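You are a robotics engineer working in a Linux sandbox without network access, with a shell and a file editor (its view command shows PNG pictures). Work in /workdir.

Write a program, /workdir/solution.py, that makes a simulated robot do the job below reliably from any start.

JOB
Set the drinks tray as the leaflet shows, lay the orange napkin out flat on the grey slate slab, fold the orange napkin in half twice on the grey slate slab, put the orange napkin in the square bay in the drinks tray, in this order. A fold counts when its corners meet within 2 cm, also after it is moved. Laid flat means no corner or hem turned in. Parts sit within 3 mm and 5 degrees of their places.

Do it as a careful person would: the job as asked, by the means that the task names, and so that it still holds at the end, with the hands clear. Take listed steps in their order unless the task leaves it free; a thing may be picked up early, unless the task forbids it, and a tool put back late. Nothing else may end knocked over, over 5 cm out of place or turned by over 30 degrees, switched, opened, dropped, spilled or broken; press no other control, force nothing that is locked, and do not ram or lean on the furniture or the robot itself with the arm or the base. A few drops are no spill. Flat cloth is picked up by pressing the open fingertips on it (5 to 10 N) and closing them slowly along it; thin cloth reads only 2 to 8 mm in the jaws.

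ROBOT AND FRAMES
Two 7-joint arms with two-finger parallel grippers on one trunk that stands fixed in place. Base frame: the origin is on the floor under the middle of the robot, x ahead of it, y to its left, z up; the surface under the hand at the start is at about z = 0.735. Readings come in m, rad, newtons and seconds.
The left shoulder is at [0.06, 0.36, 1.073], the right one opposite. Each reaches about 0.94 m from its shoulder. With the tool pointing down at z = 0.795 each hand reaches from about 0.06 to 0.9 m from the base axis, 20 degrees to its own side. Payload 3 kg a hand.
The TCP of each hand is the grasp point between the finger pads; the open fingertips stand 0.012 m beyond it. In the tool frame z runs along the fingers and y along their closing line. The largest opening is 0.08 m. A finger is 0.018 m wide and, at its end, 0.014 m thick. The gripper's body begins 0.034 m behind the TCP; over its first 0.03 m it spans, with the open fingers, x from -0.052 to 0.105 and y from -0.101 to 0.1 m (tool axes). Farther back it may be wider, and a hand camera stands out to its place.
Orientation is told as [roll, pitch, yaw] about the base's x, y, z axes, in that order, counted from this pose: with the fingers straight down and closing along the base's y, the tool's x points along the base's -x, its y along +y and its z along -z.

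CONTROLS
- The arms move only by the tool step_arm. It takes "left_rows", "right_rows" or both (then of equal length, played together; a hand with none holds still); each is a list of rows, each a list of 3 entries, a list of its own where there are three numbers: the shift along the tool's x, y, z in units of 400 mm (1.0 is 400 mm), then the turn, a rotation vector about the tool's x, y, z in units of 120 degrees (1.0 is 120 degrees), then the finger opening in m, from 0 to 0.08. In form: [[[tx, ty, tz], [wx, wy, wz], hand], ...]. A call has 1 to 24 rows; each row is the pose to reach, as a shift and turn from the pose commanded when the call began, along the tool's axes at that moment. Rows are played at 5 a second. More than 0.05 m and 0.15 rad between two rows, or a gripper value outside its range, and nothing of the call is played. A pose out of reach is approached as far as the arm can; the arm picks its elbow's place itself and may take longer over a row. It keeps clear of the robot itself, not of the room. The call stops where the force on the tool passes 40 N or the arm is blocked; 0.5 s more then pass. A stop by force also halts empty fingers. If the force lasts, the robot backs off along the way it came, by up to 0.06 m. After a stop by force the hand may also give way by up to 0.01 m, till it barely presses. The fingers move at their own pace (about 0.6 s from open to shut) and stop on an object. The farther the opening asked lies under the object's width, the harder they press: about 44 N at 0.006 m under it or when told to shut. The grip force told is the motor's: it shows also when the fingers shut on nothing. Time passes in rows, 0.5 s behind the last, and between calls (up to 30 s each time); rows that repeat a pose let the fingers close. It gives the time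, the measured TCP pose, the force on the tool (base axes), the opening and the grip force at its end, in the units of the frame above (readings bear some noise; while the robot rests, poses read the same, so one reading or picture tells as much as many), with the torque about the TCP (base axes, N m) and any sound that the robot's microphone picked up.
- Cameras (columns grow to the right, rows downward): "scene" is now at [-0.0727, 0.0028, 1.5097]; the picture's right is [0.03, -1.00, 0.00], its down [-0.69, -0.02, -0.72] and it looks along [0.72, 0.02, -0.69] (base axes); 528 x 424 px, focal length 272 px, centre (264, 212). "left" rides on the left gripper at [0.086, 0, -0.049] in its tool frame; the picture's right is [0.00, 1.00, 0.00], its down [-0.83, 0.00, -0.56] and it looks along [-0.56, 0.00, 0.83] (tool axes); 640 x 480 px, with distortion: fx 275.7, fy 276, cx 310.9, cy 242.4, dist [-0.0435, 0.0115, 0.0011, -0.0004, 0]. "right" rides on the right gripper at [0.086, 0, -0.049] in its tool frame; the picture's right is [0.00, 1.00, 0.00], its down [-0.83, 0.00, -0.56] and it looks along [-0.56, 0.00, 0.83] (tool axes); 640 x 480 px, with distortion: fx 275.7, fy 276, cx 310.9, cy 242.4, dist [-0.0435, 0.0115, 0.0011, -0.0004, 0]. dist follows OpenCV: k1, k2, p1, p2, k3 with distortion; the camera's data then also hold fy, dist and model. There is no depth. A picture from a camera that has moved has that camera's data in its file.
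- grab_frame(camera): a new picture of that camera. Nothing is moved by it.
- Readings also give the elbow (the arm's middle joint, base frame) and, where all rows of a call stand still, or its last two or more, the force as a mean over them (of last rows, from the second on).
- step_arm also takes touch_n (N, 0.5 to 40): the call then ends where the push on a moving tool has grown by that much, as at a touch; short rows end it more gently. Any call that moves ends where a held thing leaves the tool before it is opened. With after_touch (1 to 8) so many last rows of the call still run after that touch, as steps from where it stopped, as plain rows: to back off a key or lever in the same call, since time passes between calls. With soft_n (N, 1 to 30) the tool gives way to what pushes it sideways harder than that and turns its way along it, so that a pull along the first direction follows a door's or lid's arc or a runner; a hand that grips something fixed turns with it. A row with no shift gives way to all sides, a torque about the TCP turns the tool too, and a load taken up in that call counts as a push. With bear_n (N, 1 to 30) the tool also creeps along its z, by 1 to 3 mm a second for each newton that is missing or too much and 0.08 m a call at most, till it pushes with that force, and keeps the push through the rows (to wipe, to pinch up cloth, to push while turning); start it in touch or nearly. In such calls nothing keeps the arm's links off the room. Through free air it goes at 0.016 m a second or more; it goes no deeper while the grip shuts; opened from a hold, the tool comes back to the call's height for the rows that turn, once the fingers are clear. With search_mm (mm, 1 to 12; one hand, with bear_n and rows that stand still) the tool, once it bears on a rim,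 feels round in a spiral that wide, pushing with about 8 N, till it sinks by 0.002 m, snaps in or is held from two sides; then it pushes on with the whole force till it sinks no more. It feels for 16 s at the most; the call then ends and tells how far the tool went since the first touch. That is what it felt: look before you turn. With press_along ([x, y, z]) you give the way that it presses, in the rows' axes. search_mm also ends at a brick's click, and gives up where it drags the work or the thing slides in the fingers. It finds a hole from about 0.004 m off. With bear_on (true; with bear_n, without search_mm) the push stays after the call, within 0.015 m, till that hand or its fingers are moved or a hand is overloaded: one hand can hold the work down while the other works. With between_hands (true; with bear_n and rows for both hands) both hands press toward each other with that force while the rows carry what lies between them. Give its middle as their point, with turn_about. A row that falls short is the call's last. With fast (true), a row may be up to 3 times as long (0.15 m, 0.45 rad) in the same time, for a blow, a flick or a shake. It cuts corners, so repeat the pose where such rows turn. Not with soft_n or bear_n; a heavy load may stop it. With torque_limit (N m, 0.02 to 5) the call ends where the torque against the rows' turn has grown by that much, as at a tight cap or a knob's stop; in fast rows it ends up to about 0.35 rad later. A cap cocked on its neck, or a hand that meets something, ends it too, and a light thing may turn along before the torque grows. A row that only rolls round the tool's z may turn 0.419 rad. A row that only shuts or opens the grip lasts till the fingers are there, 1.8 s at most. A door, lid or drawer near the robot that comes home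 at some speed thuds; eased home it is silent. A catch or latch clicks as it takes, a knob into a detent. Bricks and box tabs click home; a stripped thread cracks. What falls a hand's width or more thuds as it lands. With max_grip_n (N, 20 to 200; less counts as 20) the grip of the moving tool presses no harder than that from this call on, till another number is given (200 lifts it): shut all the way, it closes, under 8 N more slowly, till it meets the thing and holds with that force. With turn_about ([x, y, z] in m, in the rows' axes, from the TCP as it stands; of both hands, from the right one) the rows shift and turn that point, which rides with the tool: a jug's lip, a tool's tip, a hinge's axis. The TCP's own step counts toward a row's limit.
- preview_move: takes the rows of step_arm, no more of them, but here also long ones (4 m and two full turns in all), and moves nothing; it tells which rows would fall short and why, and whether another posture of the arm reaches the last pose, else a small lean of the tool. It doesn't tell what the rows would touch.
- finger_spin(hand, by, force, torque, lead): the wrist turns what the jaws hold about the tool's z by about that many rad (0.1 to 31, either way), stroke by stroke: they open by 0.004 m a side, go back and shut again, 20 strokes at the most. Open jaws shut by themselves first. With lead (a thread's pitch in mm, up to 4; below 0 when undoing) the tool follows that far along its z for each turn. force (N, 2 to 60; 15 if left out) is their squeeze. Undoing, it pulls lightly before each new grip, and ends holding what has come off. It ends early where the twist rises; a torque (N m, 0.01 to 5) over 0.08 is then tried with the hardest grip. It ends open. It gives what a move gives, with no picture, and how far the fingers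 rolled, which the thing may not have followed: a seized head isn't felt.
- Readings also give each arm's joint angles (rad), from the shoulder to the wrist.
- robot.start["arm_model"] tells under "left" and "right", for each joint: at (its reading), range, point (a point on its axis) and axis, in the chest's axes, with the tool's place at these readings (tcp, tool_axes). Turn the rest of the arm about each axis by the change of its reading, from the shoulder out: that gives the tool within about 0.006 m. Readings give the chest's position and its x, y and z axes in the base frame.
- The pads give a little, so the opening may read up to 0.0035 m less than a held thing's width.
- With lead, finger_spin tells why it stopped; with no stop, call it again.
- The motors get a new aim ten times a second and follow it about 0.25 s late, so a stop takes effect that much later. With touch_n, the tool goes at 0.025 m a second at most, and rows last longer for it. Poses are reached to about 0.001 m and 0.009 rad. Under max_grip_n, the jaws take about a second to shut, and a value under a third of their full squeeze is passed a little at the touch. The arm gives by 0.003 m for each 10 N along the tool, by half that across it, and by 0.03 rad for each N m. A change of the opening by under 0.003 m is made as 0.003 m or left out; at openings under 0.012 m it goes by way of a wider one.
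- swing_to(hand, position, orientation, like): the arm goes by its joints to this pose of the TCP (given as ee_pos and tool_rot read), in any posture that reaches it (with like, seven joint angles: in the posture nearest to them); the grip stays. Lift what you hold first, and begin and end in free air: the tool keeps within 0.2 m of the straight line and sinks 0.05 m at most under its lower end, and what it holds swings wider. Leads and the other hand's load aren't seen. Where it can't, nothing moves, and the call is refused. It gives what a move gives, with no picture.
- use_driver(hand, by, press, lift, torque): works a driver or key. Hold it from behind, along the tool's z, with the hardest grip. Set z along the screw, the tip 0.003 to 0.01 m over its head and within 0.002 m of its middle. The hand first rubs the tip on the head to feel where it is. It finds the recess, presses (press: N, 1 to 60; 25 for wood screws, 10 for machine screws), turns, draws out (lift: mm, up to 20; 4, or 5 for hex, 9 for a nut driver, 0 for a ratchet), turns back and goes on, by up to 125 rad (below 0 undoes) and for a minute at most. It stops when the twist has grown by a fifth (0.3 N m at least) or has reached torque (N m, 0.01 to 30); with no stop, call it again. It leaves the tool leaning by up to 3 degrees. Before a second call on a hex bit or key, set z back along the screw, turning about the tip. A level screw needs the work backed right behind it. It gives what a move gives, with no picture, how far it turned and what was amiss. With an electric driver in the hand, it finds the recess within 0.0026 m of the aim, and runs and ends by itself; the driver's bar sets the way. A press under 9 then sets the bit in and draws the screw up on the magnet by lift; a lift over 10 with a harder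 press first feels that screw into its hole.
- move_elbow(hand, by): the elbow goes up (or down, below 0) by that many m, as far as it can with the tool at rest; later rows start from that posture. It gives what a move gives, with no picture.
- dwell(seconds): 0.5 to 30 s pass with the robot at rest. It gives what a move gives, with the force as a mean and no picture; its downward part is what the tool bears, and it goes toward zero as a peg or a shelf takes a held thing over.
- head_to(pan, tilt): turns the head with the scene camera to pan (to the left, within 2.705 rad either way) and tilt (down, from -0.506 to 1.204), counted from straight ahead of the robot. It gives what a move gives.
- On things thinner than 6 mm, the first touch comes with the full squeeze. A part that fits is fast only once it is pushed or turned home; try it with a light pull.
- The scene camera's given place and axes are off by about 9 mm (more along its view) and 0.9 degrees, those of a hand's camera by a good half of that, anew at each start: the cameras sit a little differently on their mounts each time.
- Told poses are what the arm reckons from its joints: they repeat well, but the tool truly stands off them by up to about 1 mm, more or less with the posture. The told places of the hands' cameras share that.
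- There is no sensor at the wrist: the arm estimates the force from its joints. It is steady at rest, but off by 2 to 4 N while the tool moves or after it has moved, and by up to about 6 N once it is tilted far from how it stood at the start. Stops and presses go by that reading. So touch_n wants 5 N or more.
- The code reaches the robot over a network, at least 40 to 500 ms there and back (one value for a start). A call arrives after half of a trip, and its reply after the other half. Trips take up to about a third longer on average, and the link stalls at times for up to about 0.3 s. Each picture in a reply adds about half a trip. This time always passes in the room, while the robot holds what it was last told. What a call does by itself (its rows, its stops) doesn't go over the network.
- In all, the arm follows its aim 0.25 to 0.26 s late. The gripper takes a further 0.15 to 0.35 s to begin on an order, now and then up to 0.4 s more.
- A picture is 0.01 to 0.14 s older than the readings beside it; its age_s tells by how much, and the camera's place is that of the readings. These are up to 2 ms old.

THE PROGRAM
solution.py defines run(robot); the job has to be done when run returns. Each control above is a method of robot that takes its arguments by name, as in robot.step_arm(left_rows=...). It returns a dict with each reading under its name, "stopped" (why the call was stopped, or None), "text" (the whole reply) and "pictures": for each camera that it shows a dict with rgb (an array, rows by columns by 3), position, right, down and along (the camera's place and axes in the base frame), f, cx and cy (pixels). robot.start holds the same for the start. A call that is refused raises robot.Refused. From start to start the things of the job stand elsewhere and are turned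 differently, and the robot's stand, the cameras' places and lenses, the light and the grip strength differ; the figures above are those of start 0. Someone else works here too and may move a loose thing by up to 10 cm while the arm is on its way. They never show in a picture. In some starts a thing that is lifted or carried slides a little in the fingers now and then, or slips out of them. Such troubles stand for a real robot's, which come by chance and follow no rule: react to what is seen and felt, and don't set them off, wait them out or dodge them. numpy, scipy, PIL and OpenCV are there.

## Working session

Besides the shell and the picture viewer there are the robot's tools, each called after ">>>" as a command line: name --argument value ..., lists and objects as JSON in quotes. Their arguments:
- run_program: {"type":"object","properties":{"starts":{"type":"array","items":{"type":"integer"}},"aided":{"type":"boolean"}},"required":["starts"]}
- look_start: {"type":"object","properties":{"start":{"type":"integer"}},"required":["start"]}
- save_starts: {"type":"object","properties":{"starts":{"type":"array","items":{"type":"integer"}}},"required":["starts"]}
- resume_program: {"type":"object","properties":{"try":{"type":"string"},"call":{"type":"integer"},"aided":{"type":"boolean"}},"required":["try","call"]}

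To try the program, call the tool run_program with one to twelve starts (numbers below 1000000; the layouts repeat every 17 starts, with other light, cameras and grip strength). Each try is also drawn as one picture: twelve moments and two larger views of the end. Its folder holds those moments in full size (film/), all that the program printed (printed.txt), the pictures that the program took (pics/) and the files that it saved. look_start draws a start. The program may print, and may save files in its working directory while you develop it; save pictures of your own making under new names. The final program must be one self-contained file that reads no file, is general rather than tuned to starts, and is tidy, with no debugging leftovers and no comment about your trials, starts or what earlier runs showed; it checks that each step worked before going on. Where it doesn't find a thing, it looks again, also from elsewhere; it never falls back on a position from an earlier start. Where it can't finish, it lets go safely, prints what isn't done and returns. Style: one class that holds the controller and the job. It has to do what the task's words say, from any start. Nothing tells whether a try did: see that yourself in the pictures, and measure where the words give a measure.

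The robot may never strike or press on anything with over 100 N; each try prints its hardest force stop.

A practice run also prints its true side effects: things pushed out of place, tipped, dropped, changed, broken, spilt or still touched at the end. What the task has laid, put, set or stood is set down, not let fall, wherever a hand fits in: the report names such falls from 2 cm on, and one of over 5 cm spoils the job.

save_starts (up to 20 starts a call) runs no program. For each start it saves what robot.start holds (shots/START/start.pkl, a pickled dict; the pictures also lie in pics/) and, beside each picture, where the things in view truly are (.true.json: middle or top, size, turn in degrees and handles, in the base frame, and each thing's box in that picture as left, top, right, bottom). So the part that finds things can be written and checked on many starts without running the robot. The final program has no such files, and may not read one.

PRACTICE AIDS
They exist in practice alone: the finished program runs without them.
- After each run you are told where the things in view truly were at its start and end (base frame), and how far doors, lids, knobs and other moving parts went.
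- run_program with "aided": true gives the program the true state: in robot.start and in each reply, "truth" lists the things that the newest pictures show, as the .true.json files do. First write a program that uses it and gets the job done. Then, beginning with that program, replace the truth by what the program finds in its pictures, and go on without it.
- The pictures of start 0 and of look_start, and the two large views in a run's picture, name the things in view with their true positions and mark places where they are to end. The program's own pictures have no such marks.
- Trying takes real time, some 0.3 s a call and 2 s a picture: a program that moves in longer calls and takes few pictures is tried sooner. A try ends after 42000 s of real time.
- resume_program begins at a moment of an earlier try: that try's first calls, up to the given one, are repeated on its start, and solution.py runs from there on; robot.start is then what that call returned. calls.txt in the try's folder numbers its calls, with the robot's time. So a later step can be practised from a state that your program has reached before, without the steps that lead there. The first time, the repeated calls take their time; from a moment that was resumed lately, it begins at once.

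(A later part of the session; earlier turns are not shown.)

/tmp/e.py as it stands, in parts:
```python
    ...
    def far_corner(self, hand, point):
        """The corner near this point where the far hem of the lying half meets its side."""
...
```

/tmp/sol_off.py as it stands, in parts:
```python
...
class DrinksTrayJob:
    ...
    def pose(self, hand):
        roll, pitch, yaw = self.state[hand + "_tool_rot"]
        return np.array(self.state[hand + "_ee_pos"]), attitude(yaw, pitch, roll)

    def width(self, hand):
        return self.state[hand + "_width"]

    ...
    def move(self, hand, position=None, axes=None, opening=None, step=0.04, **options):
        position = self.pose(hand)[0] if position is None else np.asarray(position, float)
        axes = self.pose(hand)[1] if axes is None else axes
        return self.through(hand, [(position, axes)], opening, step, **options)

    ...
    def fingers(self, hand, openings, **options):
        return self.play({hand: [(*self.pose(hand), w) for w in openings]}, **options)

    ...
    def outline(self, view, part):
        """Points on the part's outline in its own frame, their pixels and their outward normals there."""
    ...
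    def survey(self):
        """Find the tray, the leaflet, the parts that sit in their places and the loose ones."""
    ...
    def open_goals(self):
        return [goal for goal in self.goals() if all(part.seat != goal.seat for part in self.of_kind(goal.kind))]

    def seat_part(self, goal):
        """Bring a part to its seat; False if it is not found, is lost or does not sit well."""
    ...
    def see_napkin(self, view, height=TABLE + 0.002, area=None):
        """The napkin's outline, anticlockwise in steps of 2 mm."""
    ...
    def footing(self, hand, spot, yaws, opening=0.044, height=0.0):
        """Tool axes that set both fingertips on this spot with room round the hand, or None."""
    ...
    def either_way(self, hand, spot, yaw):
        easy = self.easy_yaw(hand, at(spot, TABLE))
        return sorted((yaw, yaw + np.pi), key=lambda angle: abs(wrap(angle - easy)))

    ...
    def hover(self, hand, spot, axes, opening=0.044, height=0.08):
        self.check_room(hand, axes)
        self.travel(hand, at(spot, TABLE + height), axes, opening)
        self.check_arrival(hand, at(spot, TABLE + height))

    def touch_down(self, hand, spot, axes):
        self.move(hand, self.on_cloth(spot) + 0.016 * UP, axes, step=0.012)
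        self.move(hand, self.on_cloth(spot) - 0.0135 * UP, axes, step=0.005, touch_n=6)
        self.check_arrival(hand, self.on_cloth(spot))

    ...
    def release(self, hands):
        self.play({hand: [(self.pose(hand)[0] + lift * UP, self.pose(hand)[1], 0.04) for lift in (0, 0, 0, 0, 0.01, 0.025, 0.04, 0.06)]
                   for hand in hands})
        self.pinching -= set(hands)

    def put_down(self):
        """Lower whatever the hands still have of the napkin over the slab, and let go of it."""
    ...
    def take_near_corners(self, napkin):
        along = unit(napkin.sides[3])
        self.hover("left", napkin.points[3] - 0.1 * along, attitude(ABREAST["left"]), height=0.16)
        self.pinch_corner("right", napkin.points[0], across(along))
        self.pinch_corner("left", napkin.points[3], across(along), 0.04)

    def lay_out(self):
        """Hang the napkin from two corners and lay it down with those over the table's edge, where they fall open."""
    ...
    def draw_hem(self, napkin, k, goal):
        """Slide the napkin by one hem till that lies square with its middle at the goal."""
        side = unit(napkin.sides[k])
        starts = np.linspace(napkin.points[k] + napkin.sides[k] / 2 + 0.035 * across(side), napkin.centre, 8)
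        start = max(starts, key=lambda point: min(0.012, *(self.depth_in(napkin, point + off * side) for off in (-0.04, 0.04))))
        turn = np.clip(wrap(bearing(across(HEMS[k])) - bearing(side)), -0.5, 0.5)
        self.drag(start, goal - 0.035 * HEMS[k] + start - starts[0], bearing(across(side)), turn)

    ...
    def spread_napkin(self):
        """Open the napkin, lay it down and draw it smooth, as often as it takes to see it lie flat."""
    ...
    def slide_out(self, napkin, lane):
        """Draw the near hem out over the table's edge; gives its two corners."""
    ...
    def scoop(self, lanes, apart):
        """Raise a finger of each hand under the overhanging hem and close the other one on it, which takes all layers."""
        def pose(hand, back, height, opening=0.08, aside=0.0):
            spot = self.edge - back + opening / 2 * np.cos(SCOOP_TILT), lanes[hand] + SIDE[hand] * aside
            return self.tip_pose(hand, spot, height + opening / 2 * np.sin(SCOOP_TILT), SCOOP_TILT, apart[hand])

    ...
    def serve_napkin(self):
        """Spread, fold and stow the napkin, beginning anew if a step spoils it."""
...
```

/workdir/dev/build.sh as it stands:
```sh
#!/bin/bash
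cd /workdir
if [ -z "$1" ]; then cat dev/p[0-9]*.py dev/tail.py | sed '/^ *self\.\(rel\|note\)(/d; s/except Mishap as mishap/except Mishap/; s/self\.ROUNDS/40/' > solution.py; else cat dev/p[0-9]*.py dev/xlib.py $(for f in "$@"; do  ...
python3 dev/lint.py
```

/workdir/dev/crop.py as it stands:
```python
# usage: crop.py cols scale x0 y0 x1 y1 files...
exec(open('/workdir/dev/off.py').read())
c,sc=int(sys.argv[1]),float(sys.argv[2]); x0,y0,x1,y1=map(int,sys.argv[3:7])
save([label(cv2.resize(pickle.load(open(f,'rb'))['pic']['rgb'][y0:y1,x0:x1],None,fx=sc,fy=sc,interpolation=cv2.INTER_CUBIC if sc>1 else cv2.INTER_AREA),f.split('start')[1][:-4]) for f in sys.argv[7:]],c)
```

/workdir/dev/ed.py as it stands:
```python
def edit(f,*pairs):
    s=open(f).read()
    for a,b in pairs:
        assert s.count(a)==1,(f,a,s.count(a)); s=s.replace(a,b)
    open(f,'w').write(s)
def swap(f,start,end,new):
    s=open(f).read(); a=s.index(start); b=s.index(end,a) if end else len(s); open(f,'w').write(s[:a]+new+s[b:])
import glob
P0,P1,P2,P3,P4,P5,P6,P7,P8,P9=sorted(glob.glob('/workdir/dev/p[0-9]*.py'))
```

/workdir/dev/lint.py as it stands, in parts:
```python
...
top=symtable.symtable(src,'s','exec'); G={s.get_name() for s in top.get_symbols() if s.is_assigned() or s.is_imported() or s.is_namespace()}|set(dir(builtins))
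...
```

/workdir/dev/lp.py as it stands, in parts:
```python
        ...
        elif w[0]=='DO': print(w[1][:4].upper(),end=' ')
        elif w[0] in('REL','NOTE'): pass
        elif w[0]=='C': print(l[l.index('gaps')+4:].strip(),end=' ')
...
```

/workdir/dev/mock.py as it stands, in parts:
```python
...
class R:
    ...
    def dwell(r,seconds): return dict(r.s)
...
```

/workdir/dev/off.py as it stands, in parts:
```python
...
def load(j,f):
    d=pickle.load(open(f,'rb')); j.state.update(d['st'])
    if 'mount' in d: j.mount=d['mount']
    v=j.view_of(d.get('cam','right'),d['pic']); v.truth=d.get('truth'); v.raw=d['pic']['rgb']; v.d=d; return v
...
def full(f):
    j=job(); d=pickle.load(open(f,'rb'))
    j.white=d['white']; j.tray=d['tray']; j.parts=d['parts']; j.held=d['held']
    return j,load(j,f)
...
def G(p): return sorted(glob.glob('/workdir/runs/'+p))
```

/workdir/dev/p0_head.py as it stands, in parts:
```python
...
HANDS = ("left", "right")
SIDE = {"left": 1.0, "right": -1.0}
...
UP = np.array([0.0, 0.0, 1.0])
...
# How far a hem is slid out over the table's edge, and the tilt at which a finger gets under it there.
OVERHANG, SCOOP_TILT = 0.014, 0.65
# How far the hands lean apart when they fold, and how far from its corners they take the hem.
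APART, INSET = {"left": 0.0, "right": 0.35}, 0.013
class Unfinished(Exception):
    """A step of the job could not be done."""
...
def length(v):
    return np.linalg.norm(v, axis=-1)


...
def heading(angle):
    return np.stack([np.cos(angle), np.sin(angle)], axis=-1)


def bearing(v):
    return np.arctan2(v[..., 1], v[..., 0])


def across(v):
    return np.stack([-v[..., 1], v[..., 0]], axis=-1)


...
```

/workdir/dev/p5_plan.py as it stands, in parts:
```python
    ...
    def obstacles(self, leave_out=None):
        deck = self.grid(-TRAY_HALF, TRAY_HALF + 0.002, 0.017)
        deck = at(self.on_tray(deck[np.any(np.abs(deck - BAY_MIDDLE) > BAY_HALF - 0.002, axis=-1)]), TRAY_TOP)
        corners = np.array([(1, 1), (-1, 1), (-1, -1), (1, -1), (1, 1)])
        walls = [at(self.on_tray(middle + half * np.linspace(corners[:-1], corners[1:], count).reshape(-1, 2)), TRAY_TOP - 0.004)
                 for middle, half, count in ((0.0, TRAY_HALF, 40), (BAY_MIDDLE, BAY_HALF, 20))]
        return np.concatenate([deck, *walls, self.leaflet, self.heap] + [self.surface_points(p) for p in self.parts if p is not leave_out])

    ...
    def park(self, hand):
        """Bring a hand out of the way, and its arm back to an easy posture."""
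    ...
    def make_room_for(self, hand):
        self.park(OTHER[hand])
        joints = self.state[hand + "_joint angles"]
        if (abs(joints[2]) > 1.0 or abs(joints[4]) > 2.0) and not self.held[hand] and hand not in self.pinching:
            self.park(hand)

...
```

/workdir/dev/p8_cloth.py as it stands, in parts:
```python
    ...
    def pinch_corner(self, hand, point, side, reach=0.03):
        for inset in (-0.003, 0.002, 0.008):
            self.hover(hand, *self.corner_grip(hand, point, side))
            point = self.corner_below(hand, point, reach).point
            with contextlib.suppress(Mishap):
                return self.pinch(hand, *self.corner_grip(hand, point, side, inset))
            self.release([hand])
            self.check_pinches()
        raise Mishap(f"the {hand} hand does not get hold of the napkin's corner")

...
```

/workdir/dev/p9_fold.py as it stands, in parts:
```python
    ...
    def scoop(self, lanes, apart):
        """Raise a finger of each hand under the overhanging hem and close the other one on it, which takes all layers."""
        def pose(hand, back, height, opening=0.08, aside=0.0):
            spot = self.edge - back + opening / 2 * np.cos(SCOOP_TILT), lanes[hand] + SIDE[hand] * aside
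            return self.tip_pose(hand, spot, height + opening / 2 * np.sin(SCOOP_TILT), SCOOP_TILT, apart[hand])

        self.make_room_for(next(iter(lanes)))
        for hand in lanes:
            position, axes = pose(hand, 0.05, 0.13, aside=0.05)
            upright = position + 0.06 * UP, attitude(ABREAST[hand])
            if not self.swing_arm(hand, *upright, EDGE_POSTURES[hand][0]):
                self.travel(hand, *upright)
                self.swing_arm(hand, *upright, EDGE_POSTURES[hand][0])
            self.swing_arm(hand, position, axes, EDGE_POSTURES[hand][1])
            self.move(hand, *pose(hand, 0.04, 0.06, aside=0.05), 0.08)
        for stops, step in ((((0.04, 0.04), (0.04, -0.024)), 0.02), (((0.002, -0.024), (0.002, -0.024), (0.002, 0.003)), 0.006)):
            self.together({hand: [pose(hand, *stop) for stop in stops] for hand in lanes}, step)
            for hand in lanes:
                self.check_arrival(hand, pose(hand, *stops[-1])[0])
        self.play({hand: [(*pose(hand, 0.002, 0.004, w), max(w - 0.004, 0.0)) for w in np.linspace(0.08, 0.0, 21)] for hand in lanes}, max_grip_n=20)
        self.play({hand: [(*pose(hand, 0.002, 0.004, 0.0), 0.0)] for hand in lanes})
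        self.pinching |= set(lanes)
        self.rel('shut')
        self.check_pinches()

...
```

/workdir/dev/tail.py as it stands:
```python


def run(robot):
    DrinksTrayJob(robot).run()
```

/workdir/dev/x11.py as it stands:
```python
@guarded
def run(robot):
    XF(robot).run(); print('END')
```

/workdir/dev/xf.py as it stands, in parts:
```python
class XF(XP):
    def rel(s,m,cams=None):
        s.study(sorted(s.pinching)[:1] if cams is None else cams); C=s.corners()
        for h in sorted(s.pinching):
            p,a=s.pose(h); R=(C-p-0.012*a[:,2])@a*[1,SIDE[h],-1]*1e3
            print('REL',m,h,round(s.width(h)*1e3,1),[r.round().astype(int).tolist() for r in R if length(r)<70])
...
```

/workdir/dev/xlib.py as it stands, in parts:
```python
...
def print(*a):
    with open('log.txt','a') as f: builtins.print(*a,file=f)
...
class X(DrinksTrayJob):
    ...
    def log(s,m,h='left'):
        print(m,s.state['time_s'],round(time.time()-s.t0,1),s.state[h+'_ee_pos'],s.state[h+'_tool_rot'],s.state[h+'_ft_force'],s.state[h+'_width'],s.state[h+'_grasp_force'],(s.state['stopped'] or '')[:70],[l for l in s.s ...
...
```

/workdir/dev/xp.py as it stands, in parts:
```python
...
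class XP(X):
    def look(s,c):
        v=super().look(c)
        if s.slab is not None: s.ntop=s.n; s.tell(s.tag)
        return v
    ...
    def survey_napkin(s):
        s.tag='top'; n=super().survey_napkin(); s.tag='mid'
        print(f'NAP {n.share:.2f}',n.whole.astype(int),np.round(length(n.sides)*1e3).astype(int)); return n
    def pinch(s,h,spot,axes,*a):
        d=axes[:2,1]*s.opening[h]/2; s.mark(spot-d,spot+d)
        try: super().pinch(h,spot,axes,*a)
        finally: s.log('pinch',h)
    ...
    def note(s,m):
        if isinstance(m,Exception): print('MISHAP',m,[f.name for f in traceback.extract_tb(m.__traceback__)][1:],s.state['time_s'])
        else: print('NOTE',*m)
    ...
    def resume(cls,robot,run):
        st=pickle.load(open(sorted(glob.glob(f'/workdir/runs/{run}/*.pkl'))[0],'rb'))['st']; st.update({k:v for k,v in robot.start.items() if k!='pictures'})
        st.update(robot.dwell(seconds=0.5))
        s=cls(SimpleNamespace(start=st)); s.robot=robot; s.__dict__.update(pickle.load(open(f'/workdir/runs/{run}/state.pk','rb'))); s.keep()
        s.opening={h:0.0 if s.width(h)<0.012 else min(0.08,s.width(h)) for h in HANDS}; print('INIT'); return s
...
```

```bash
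cd /workdir && sed -i 's/reshape(-1, 2)), TRAY_TOP - 0.004)/reshape(-1, 2)), TRAY_TOP)/' dev/p5_plan.py && cat >> dev/xf.py <<'E'
def swing_arm(s,h,p,a,q=None):
    r=XP.swing_arm(s,h,p,a,q); print('SWING',h,r,np.round(p,2),q is not None,np.round(s.state[h+'_joint angles'],2),np.round((s.pose(h)[0]-p)*1e3),s.state['stopped']); return r
XF.swing_arm=swing_arm
E
sed -i "s/elif w\[0\] in('REL','NOTE'): pass/elif w[0] in('REL','NOTE') or w[0]=='SWING' and w[2]=='True': pass/" dev/lp.py
cat > dev/x15.py <<'E'
def trials(s):
    s.make_room_for('left')
    offs=iter([-3,-3,-6,0,-3,-6,0,-9,-3,3,-6,0,-9,3])
    for k,f in [(1,0.05),(1,0.95),(1,0.35),(1,0.65),(3,0.25),(3,0.5),(3,0.75),(2,0.3),(2,0.55),(2,0.8),(0,0.2),(0,0.45),(0,0.7)]:
        n=s.survey_napkin(); off=next(offs)
        try:
            p=n.points[k]+f*n.sides[k]; yaw=bearing(n.sides[k])
            ax=s.footing('left',p,s.either_way('left',p,yaw)); s.hover('left',p,ax)
            m=s.see_napkin(s.look('left')); i=length(m.outline-p).argmin(); q=m.outline[i]
            s.pinch('left',q+off*0.001*across(heading(yaw)),ax)
            s.rel('t',['left'])
        except Mishap as e: print('MISHAP',e)
        print('TRIAL',k,f,off,round(s.width('left')*1e3,1),np.round(s.state['left_tool_rot'],2))
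        s.release(['left'])
@guarded
def run(robot):
    t=robot.dwell(seconds=0.5)['time_s']
    if abs(t-470)<3:
        d=pickle.load(open('/workdir/runs/035_start64/078pglass.pkl','rb')); pickle.dump({k:d.get(k) for k in('mount','white','tray','parts')},open('/workdir/runs/035_start64/state.pk','wb')) if 0 else 0
        st=d['st']; st.update(robot.dwell(seconds=0.5)); s=XF(SimpleNamespace(start=st)); s.robot=robot; s.__dict__.update({k:d[k] for k in('mount','white','tray','parts')})
        for _ in range(4):
            s.survey()
            if not s.open_goals() or s.seat_part(s.open_goals()[0]): break
    elif abs(t-767)<3:
        s=XF.resume(robot,'035_start63'); s.park('right'); s.park('left'); s.find_slab=lambda v:None; s.serve_napkin()
    else:
        trials(XF.resume(robot,'019_start3'))
    print('END')
E
ls runs/035_start64/07[4-9]*; dev/build.sh xp.py xf.py x11.py; H=0 SEE=1 FLAT=1 PATCH='XF.ROUNDS=1' timeout 500 python3 dev/mock.py runs/020_start36/{235,242,243}top.pkl | tail -3; grep -A12 CRASH /tmp/mock/log.txt | head -30; tail -5 /tmp/mock/log.txt | cut -c1-200; cat dev/mock.py
```

```text
runs/035_start64/074tglass.pkl
runs/035_start64/075tglass.pkl
runs/035_start64/076tglass.pkl
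runs/035_start64/077pglass.pkl
runs/035_start64/078pglass.pkl
runs/035_start64/079tglass.pkl
short left [0.7509 0.2617 1.047 ]
short left [0.7509 0.2617 1.047 ]
ok 220 calls 557 s
C 45 [[831, 133, 1], [575, 120, 1], [568, 384, 1], [831, 392, 1]] top 8 open 0.96 gaps [256 259 263 264 364 374]
MISHAP the hands do not get hold of the napkin's hem ['f', 'fold', 'take_hem'] 546.8999999999999
Not done: fold the napkin twice, put the napkin in the bay (the napkin does not stay folded)
SWING left True [0.38 0.56 1.03] True [-0.6  -0.5   0.05  2.7   0.    1.   -0.8 ] [0. 0. 0.] None
END
# smoke test: python3 dev/mock.py top1.pkl top2.pkl ... (textures advance at every release); runs solution.run with set_tray skipped
import sys,os,pickle,glob,numpy as np,cv2
files=[os.path.abspath(f) for f in sys.argv[1:]]
exec(compile(open('/workdir/solution.py').read(),'/workdir/solution.py','exec'))
os.system('rm -rf /tmp/mock; mkdir -p /tmp/mock'); os.chdir('/tmp/mock')
D=[pickle.load(open(f,'rb')) for f in files]
def rays(self, view, pixels):
    matrix = np.array([[view.focal[0], 0, view.centre[0]], [0, view.focal[1], view.centre[1]], [0, 0, 1]])
    flat = cv2.undistortPoints(np.asarray(pixels, float).reshape(-1, 1, 2), matrix, view.dist)
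    return unit(at(flat.reshape(np.shape(pixels)), 1.0) @ self.frame(view)[1].T)
class R:
    class Refused(Exception): pass
    def __init__(r):
        r.start=pickle.load(open('/workdir/shots/0/start.pkl','rb')); r.start['truth']=D[0]['truth']; r.s={k:v for k,v in r.start.items() if k!='pictures'}; r.j=DrinksTrayJob(r); r.k=0; r.calls=0
    def step_arm(r,left_rows=None,right_rows=None,**o):
        r.j.state=r.s; r.s['stopped']=None; r.s['text']=''; r.calls+=1; adv=False
        assert not(left_rows and right_rows) or len(left_rows)==len(right_rows)
        for h,rows in (('left',left_rows),('right',right_rows)):
            if not rows: continue
            assert len(rows)<=24; p,a=r.j.pose(h); lp,la=p,a; r.s['time_s']+=0.2*len(rows)+0.7
            for t,w,g in rows:
                q=p+a@np.array(t)*0.4; b=turned(a,np.array(w)*np.radians(120)); assert 0<=g<=0.08,g
                assert length(q-lp)<0.05 and length(turn_between(la,b))<0.15,(length(q-lp),length(turn_between(la,b))); lp,la=q,b
            if r.j.spare_reach(h,q,b)<-0.003: sys.stdout.write(f'short {h} {q}\n')
            q[2]=max(q[2],0.7485); r.s[h+'_ee_pos']=q.round(4).tolist(); r.s[h+'_tool_rot']=Rotation.from_matrix(b@FINGERS_DOWN).as_euler('xyz').round(3).tolist()
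            adv|=h=='left' and (r.s[h+'_width']<0.01<g or 'bear_n' in o and g>0.05); r.s[h+'_width']=max(g,0.002)
        r.k=min(r.k+adv,len(D)-1); return dict(r.s)
    def swing_to(r,hand,position,orientation,like):
        r.s[hand+'_ee_pos']=list(position); r.s[hand+'_tool_rot']=list(orientation); r.s[hand+'_joint angles']=list(like); r.s['stopped']=None; return dict(r.s)
    def dwell(r,seconds): return dict(r.s)
    def grab_frame(r,camera):
        d=D[r.k]; j=r.j; j.mount=d['mount']
        if camera=='scene': return dict(pictures=r.start['pictures'],truth=d['truth'])
        j.state=d['st']; src=j.view_of(d['cam'],d['pic']); j.state=r.s; p,a=j.pose(camera)
        pic=dict(d['pic'],position=p+a@EYE,right=a@[0,1,0],down=a@[-0.83,0,-0.56],along=a@GAZE); v=j.view_of(camera,pic)
        ray=rays(j,v,np.stack(np.meshgrid(np.arange(640.),np.arange(480.)),-1)); o=j.frame(v)[0]
        pic['rgb']=j.sample(src.rgb,j.project(src,o+ray*((TABLE+0.002-o[2])/np.minimum(ray[...,2],-0.01))[...,None])).astype(np.uint8)
        return dict(pictures={camera:pic},truth=d['truth'])
def fake(s):
    for k in ('mount','white','tray'): setattr(s,k,D[0][k])
    s.parts=[p for p in D[0]['parts'] if p.seat is not None]
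DrinksTrayJob.set_tray=fake
if os.environ.get('FLAT'): DrinksTrayJob.lies_flat=lambda s,n:True
if os.environ.get('SEE'): DrinksTrayJob.corner_below=lambda s,h,p,*a:s.look(h) and SimpleNamespace(point=np.array(p),meeting=np.array(p))
exec(os.environ.get('PATCH',''))
r=R(); run(r); sys.stdout.write(f'ok {r.calls} calls {r.s["time_s"]:.0f} s\n'); os.system(r"grep -v '^SHOT\|^pinch' log.txt | cut -c1-150 | head -${H:-14}")
```

```bash
cd /workdir && sed -i "s/q\[2\]=max(q\[2\],0.7485);/q[2]=max(q[2],0.7485) if 'touch_n' in o else q[2];/; s/def swing_to(r,hand,position,orientation,like):/def swing_to(r,hand,position,orientation,like=(0,)*7):/" dev/mock.py && cat > dev/smoke.sh <<'E'
#!/bin/bash
cd /workdir
H=0 SEE=1 FLAT=1 PATCH='J=DrinksTrayJob; J.check_folded=lambda s,n,w:n; J.slide_out=lambda s,n,l:{"right":np.array([.497,.2]),"left":np.array([.497,.46])}; tn=J.turn_napkin; J.turn_napkin=lambda s,n,t,g:n; fc=J.far_corner; J.far_corner=lambda s,h,p:(fc(s,h,np.array([.83,.26+SIDE[h]*.13])),p)[1]' timeout 500 python3 dev/mock.py runs/020_start36/243top.pkl | tail -2; grep -A12 CRASH /tmp/mock/log.txt | head -30; grep MISHAP /tmp/mock/log.txt | cut -c1-120 | sed 's/\] .*//' | sort | uniq -c
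H=0 SEE=1 PATCH='XF.ROUNDS=3' timeout 500 python3 dev/mock.py runs/020_start36/{235,242,243}top.pkl | tail -1; grep -A12 CRASH /tmp/mock/log.txt | head -30; grep MISHAP /tmp/mock/log.txt | cut -c1-120 | sed 's/\] .*//' | sort | uniq -c
E
chmod +x dev/smoke.sh; dev/smoke.sh; dev/build.sh xp.py xf.py x15.py
```

```text
ok 67 calls 310 s
      5 MISHAP the napkin has not followed the hands ['f', 'fold', '<lambda>', 'far_corner'
ok 287 calls 775 s
      5 MISHAP the hands do not get hold of the napkin's hem ['f', 'fold', 'take_hem'
     15 MISHAP the napkin's hem does not lie along the table's edge ['slide_out'
CLASH {'find_slab'}
UNUSED {'run'}
cut: write error: Broken pipe
```

```bash
cd /workdir && sed -i 's/J.far_corner=lambda s,h,p:(fc(s,h,np.array(\[.83,.26+SIDE\[h\]\*.13\])),p)\[1\]/J.far_corner=lambda s,h,p:p/' dev/smoke.sh && dev/build.sh xp.py xf.py x11.py && dev/smoke.sh 2>&1 | head -8; cat > /tmp/t5.py <<'E'
exec(open('dev/off.py').read())
for g in G('035_start51/14[67]*'):
    j,v=full(g); j.__dict__.update(pickle.load(open('runs/035_start51/state.pk','rb'))); j.look=lambda h:v; h=v.camera
    print(j.far_corner(h,np.array([j.slab[0,0]+0.136,v.tool[0][1]+SIDE[h]*0.013])))
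E
python3 /tmp/t5.py; dev/build.sh xp.py xf.py x15.py
```

```text
cut: write error: Broken pipe
ok 45 calls 197 s
cut: write error: Broken pipe
ok 287 calls 775 s
      5 MISHAP the hands do not get hold of the napkin's hem ['f', 'fold', 'take_hem'
     15 MISHAP the napkin's hem does not lie along the table's edge ['slide_out'
[0.6661 0.352 ]
[0.6768 0.2219]
CLASH {'find_slab'}
UNUSED {'run'}
```

>>> resume_program --try "026_start3" --call 264 --aided true

```text
start 3: the program ran to its end; ended at 822 s after 95 calls; force stops 0; side effects: none; picture: runs/036_start3/film.png
truly, at the start (base frame, m): walnut drinks tray middle [0.796, -0.043, 0.746], turned -87.0 degrees; walnut wine decanter middle [0.932, -0.327, 0.799], turned 167.0 degrees; amber glass stopper middle [0.736, -0.292, 0.754], turned -81.0 degrees; green liqueur glass middle [0.637, 0.107, 0.762], turned -52.0 degrees; green liqueur glass middle [0.574, -0.005, 0.762], turned -92.0 degrees; green liqueur glass middle [0.61, -0.161, 0.762], turned 88.0 degrees; green liqueur glass middle [0.629, -0.069, 0.762], turned -168.0 degrees; green liqueur glass middle [0.54, -0.11, 0.762], turned 18.0 degrees; green liqueur glass middle [0.652, -0.307, 0.762], turned -118.0 degrees; yellow olive pot middle [0.819, -0.303, 0.759], turned 5.0 degrees; yellow pot lid middle [0.563, -0.26, 0.75], turned -92.0 degrees; orange napkin middle [0.712, 0.366, 0.751], its own corners [[0.708, 0.426, 0.736], [0.778, 0.365, 0.736], [0.714, 0.301, 0.736], [0.622, 0.434, 0.736]], 33% lying open; grey slate slab top [0.72, 0.313, 0.735], turned 0.0 degrees; square bay in the drinks tray top [0.791, 0.052, 0.743], turned -87.0 degrees; brass acorn cap middle [0.785, 0.515, 0.747], turned -90.0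 degrees; green roof middle [0.645, 0.597, 0.759], turned -90.0 degrees
truly, at the end (base frame, m): walnut drinks tray middle [0.797, -0.043, 0.746], turned -86.0 degrees; walnut wine decanter middle [0.844, -0.076, 0.807], turned 160.0 degrees; amber glass stopper middle [0.845, -0.076, 0.875], turned -51.0 degrees; green liqueur glass middle [0.742, -0.21, 0.77], turned -29.0 degrees; green liqueur glass middle [0.87, -0.202, 0.77], turned -69.0 degrees; green liqueur glass middle [0.804, -0.149, 0.77], turned 60.0 degrees; green liqueur glass middle [0.738, -0.154, 0.77], turned -160.0 degrees; green liqueur glass middle [0.806, -0.206, 0.77], turned 3.0 degrees; green liqueur glass middle [0.868, -0.146, 0.77], turned -98.0 degrees; yellow olive pot middle [0.749, -0.082, 0.767], turned -3.0 degrees; yellow pot lid middle [0.749, -0.083, 0.799], turned -145.0 degrees; orange napkin middle [0.677, 0.313, 0.737], its own corners [[0.54, 0.43, 0.74], [0.579, 0.182, 0.736], [0.81, 0.188, 0.738], [0.802, 0.45, 0.736]], 93% lying open; grey slate slab top [0.72, 0.313, 0.735], turned 0.0 degrees; square bay in the drinks tray top [0.791, 0.052, 0.743], turned -86.0 degrees; brass acorn cap middle [0.785, 0.515, 0.747], turned -90.0 degrees; brass acorn cap middle [0.84, 0.515, 0.747], turned -90.0 degrees
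```

```bash
cd /workdir; grep 'TRIAL\|MISHAP\|CRASH\|REL.*\[\[' runs/036_start3/log.txt; python3 dev/crop.py 7 1.5 250 290 380 420 runs/036_start3/*study.pkl
```

```text
MISHAP the napkin is not in the left hand
TRIAL 1 0.05 -3 0.0 [ 0.   -0.   -1.56]
MISHAP the napkin is not in the left hand
TRIAL 1 0.95 -3 0.0 [ 0.   0.  -1.5]
TRIAL 1 0.35 -6 1.3 [ 0.   -0.18 -1.56]
MISHAP the left hand has no room at the napkin
TRIAL 1 0.65 0 79.5 [-0.    0.39  0.  ]
REL t left 1.8 [[46, -20, 21]]
TRIAL 3 0.25 -3 1.8 [ 0.01  0.   -1.5 ]
TRIAL 3 0.5 -6 8.2 [ 0.01 -0.   -1.54]
REL t left 2.1 [[-58, -24, 0]]
TRIAL 3 0.75 0 2.1 [ 0.   -0.   -1.57]
MISHAP the napkin is not in the left hand
TRIAL 2 0.3 -9 0.0 [-0.   -0.01 -0.06]
MISHAP the left hand has no room at the napkin
TRIAL 2 0.55 -3 80.0 [0.   0.38 0.  ]
MISHAP the left hand has no room at the napkin
TRIAL 2 0.8 3 80.0 [0.   0.39 0.  ]
REL t left 8.6 [[26, -27, -1]]
TRIAL 0 0.2 -6 8.6 [-0.   -0.   -0.04]
MISHAP the left hand has no room at the napkin
TRIAL 0 0.45 0 80.0 [ 0.    0.39 -0.  ]
MISHAP the left hand has no room at the napkin
TRIAL 0 0.7 -9 80.0 [0.   0.39 0.01]
```

View /workdir/v/a.png

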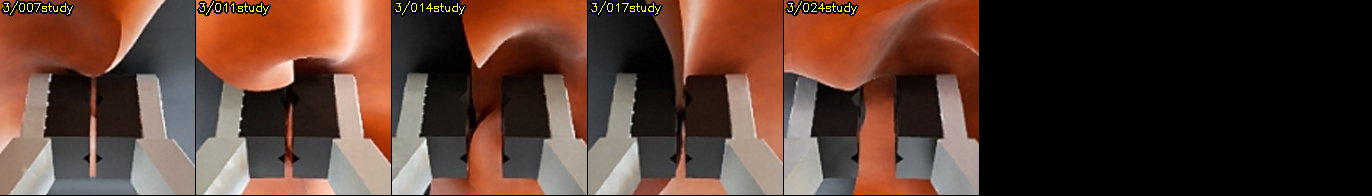

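```bash
cd /workdir
cat > /tmp/e.py <<'E'
exec(open('dev/ed.py').read())
edit(P8,('(-0.003, 0.002, 0.008)','(0.003, 0.006, 0.012)'))
edit(P0,('OVERHANG, SCOOP_TILT = 0.014, 0.65','OVERHANG, SCOOP_TILT, ARC = 0.014, 0.65, 0.0'))
edit(P9,('''        for stops, step in ((((0.04, 0.04), (0.04, -0.024)), 0.02), (((0.002, -0.024), (0.002, -0.024), (0.002, 0.003)), 0.006)):
''','''        low = -0.006 - 1.3 * OVERHANG
        for stops, step in ((((0.04, 0.04), (0.04, low - 0.003)), 0.02),
                            (((0.002, low - 0.003), (0.002, low - 0.003), (0.002, low + 0.01), (0.002 + ARC, low + 0.01 + ARC), (0.002 + ARC, 0.002), (0.002, 0.003)), 0.006)):
'''))
E
python3 /tmp/e.py; cat > dev/x16.py <<'E'
VARS=[('A',0.020,0,0),('B',0.017,0.006,0),('C',0.020,0.008,0),('D',0.017,0,1)]
class XT(XF):
    done=False
    def iron(s,n):
        for k,sg in((0,1),(3,-1)):
            for d in (0.014,0.04):
                p=n.points[k]+(0.012,sg*d); ax=s.footing('left',p,[0.0],0.0)
                if ax is None: ax=s.footing('left',p,[-1.57],0.0)
                s.hover('left',p,ax,0.0,0.045); s.touch_down('left',p,ax); s.fingers('left',[0.0]*12,bear_n=22); s.move('left',s.pose('left')[0]+0.03*UP)
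    def use(s,v):
        global OVERHANG,ARC
        OVERHANG,ARC=v[1:3]
    def fold(s,n):
        k=int(abs(s.robot.start['left_ee_pos'][0])*1e4)%4
        if not s.done:
            s.done=True
            for v in (VARS*2)[k+1:k+4]:
                s.use(v)
                try:
                    if v[3]: s.iron(n); n=s.survey_napkin()
                    print('VAR',v[0]); c=s.slide_out(n,s.stage[1])
                    s.scoop({h:c[h][1]-SIDE[h]*INSET for h in HANDS},APART)
                except Mishap as e: s.note(e)
                s.release(HANDS); s.draw_hem(s.survey_napkin(),1,np.array([s.slab[0,0]+0.275,s.stage[1]]))
                s.steps_done=1
                try: s.take_near_corners(s.survey_napkin()); s.lay_out()
                except Mishap as e: s.note(e); s.put_down()
                n=s.spread_napkin(); s.steps_done=2
        v=VARS[k] if n.share>0.7 else ('2',0.015,0,0); s.use(v)
        if v[3]: s.iron(n); n=s.survey_napkin()
        print('VAR',v[0]); return super().fold(n)
    def survey_napkin(s):
        s.t1=getattr(s,'t1',s.state['time_s'])
        if s.state['time_s']-s.t1>1350: raise Unfinished('time')
        return super().survey_napkin()
    def lies_flat(s,n):
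        return super().lies_flat(n) or s.done and n.share>0.97 and n.outline[:,0].min()>s.slab[0,0] and length(n.sides).min()>0.24
@guarded
def run(robot):
    XT(robot).run(); print('END')
E
dev/build.sh xp.py xf.py x16.py; dev/smoke.sh 2>&1 | grep -v Broken
```

```text
ok 180 calls 655 s
ok 416 calls 1156 s
      5 MISHAP the hands do not get hold of the napkin's hem ['fold', 'f', 'fold', 'take_hem'
     18 MISHAP the napkin's hem does not lie along the table's edge ['slide_out'
```

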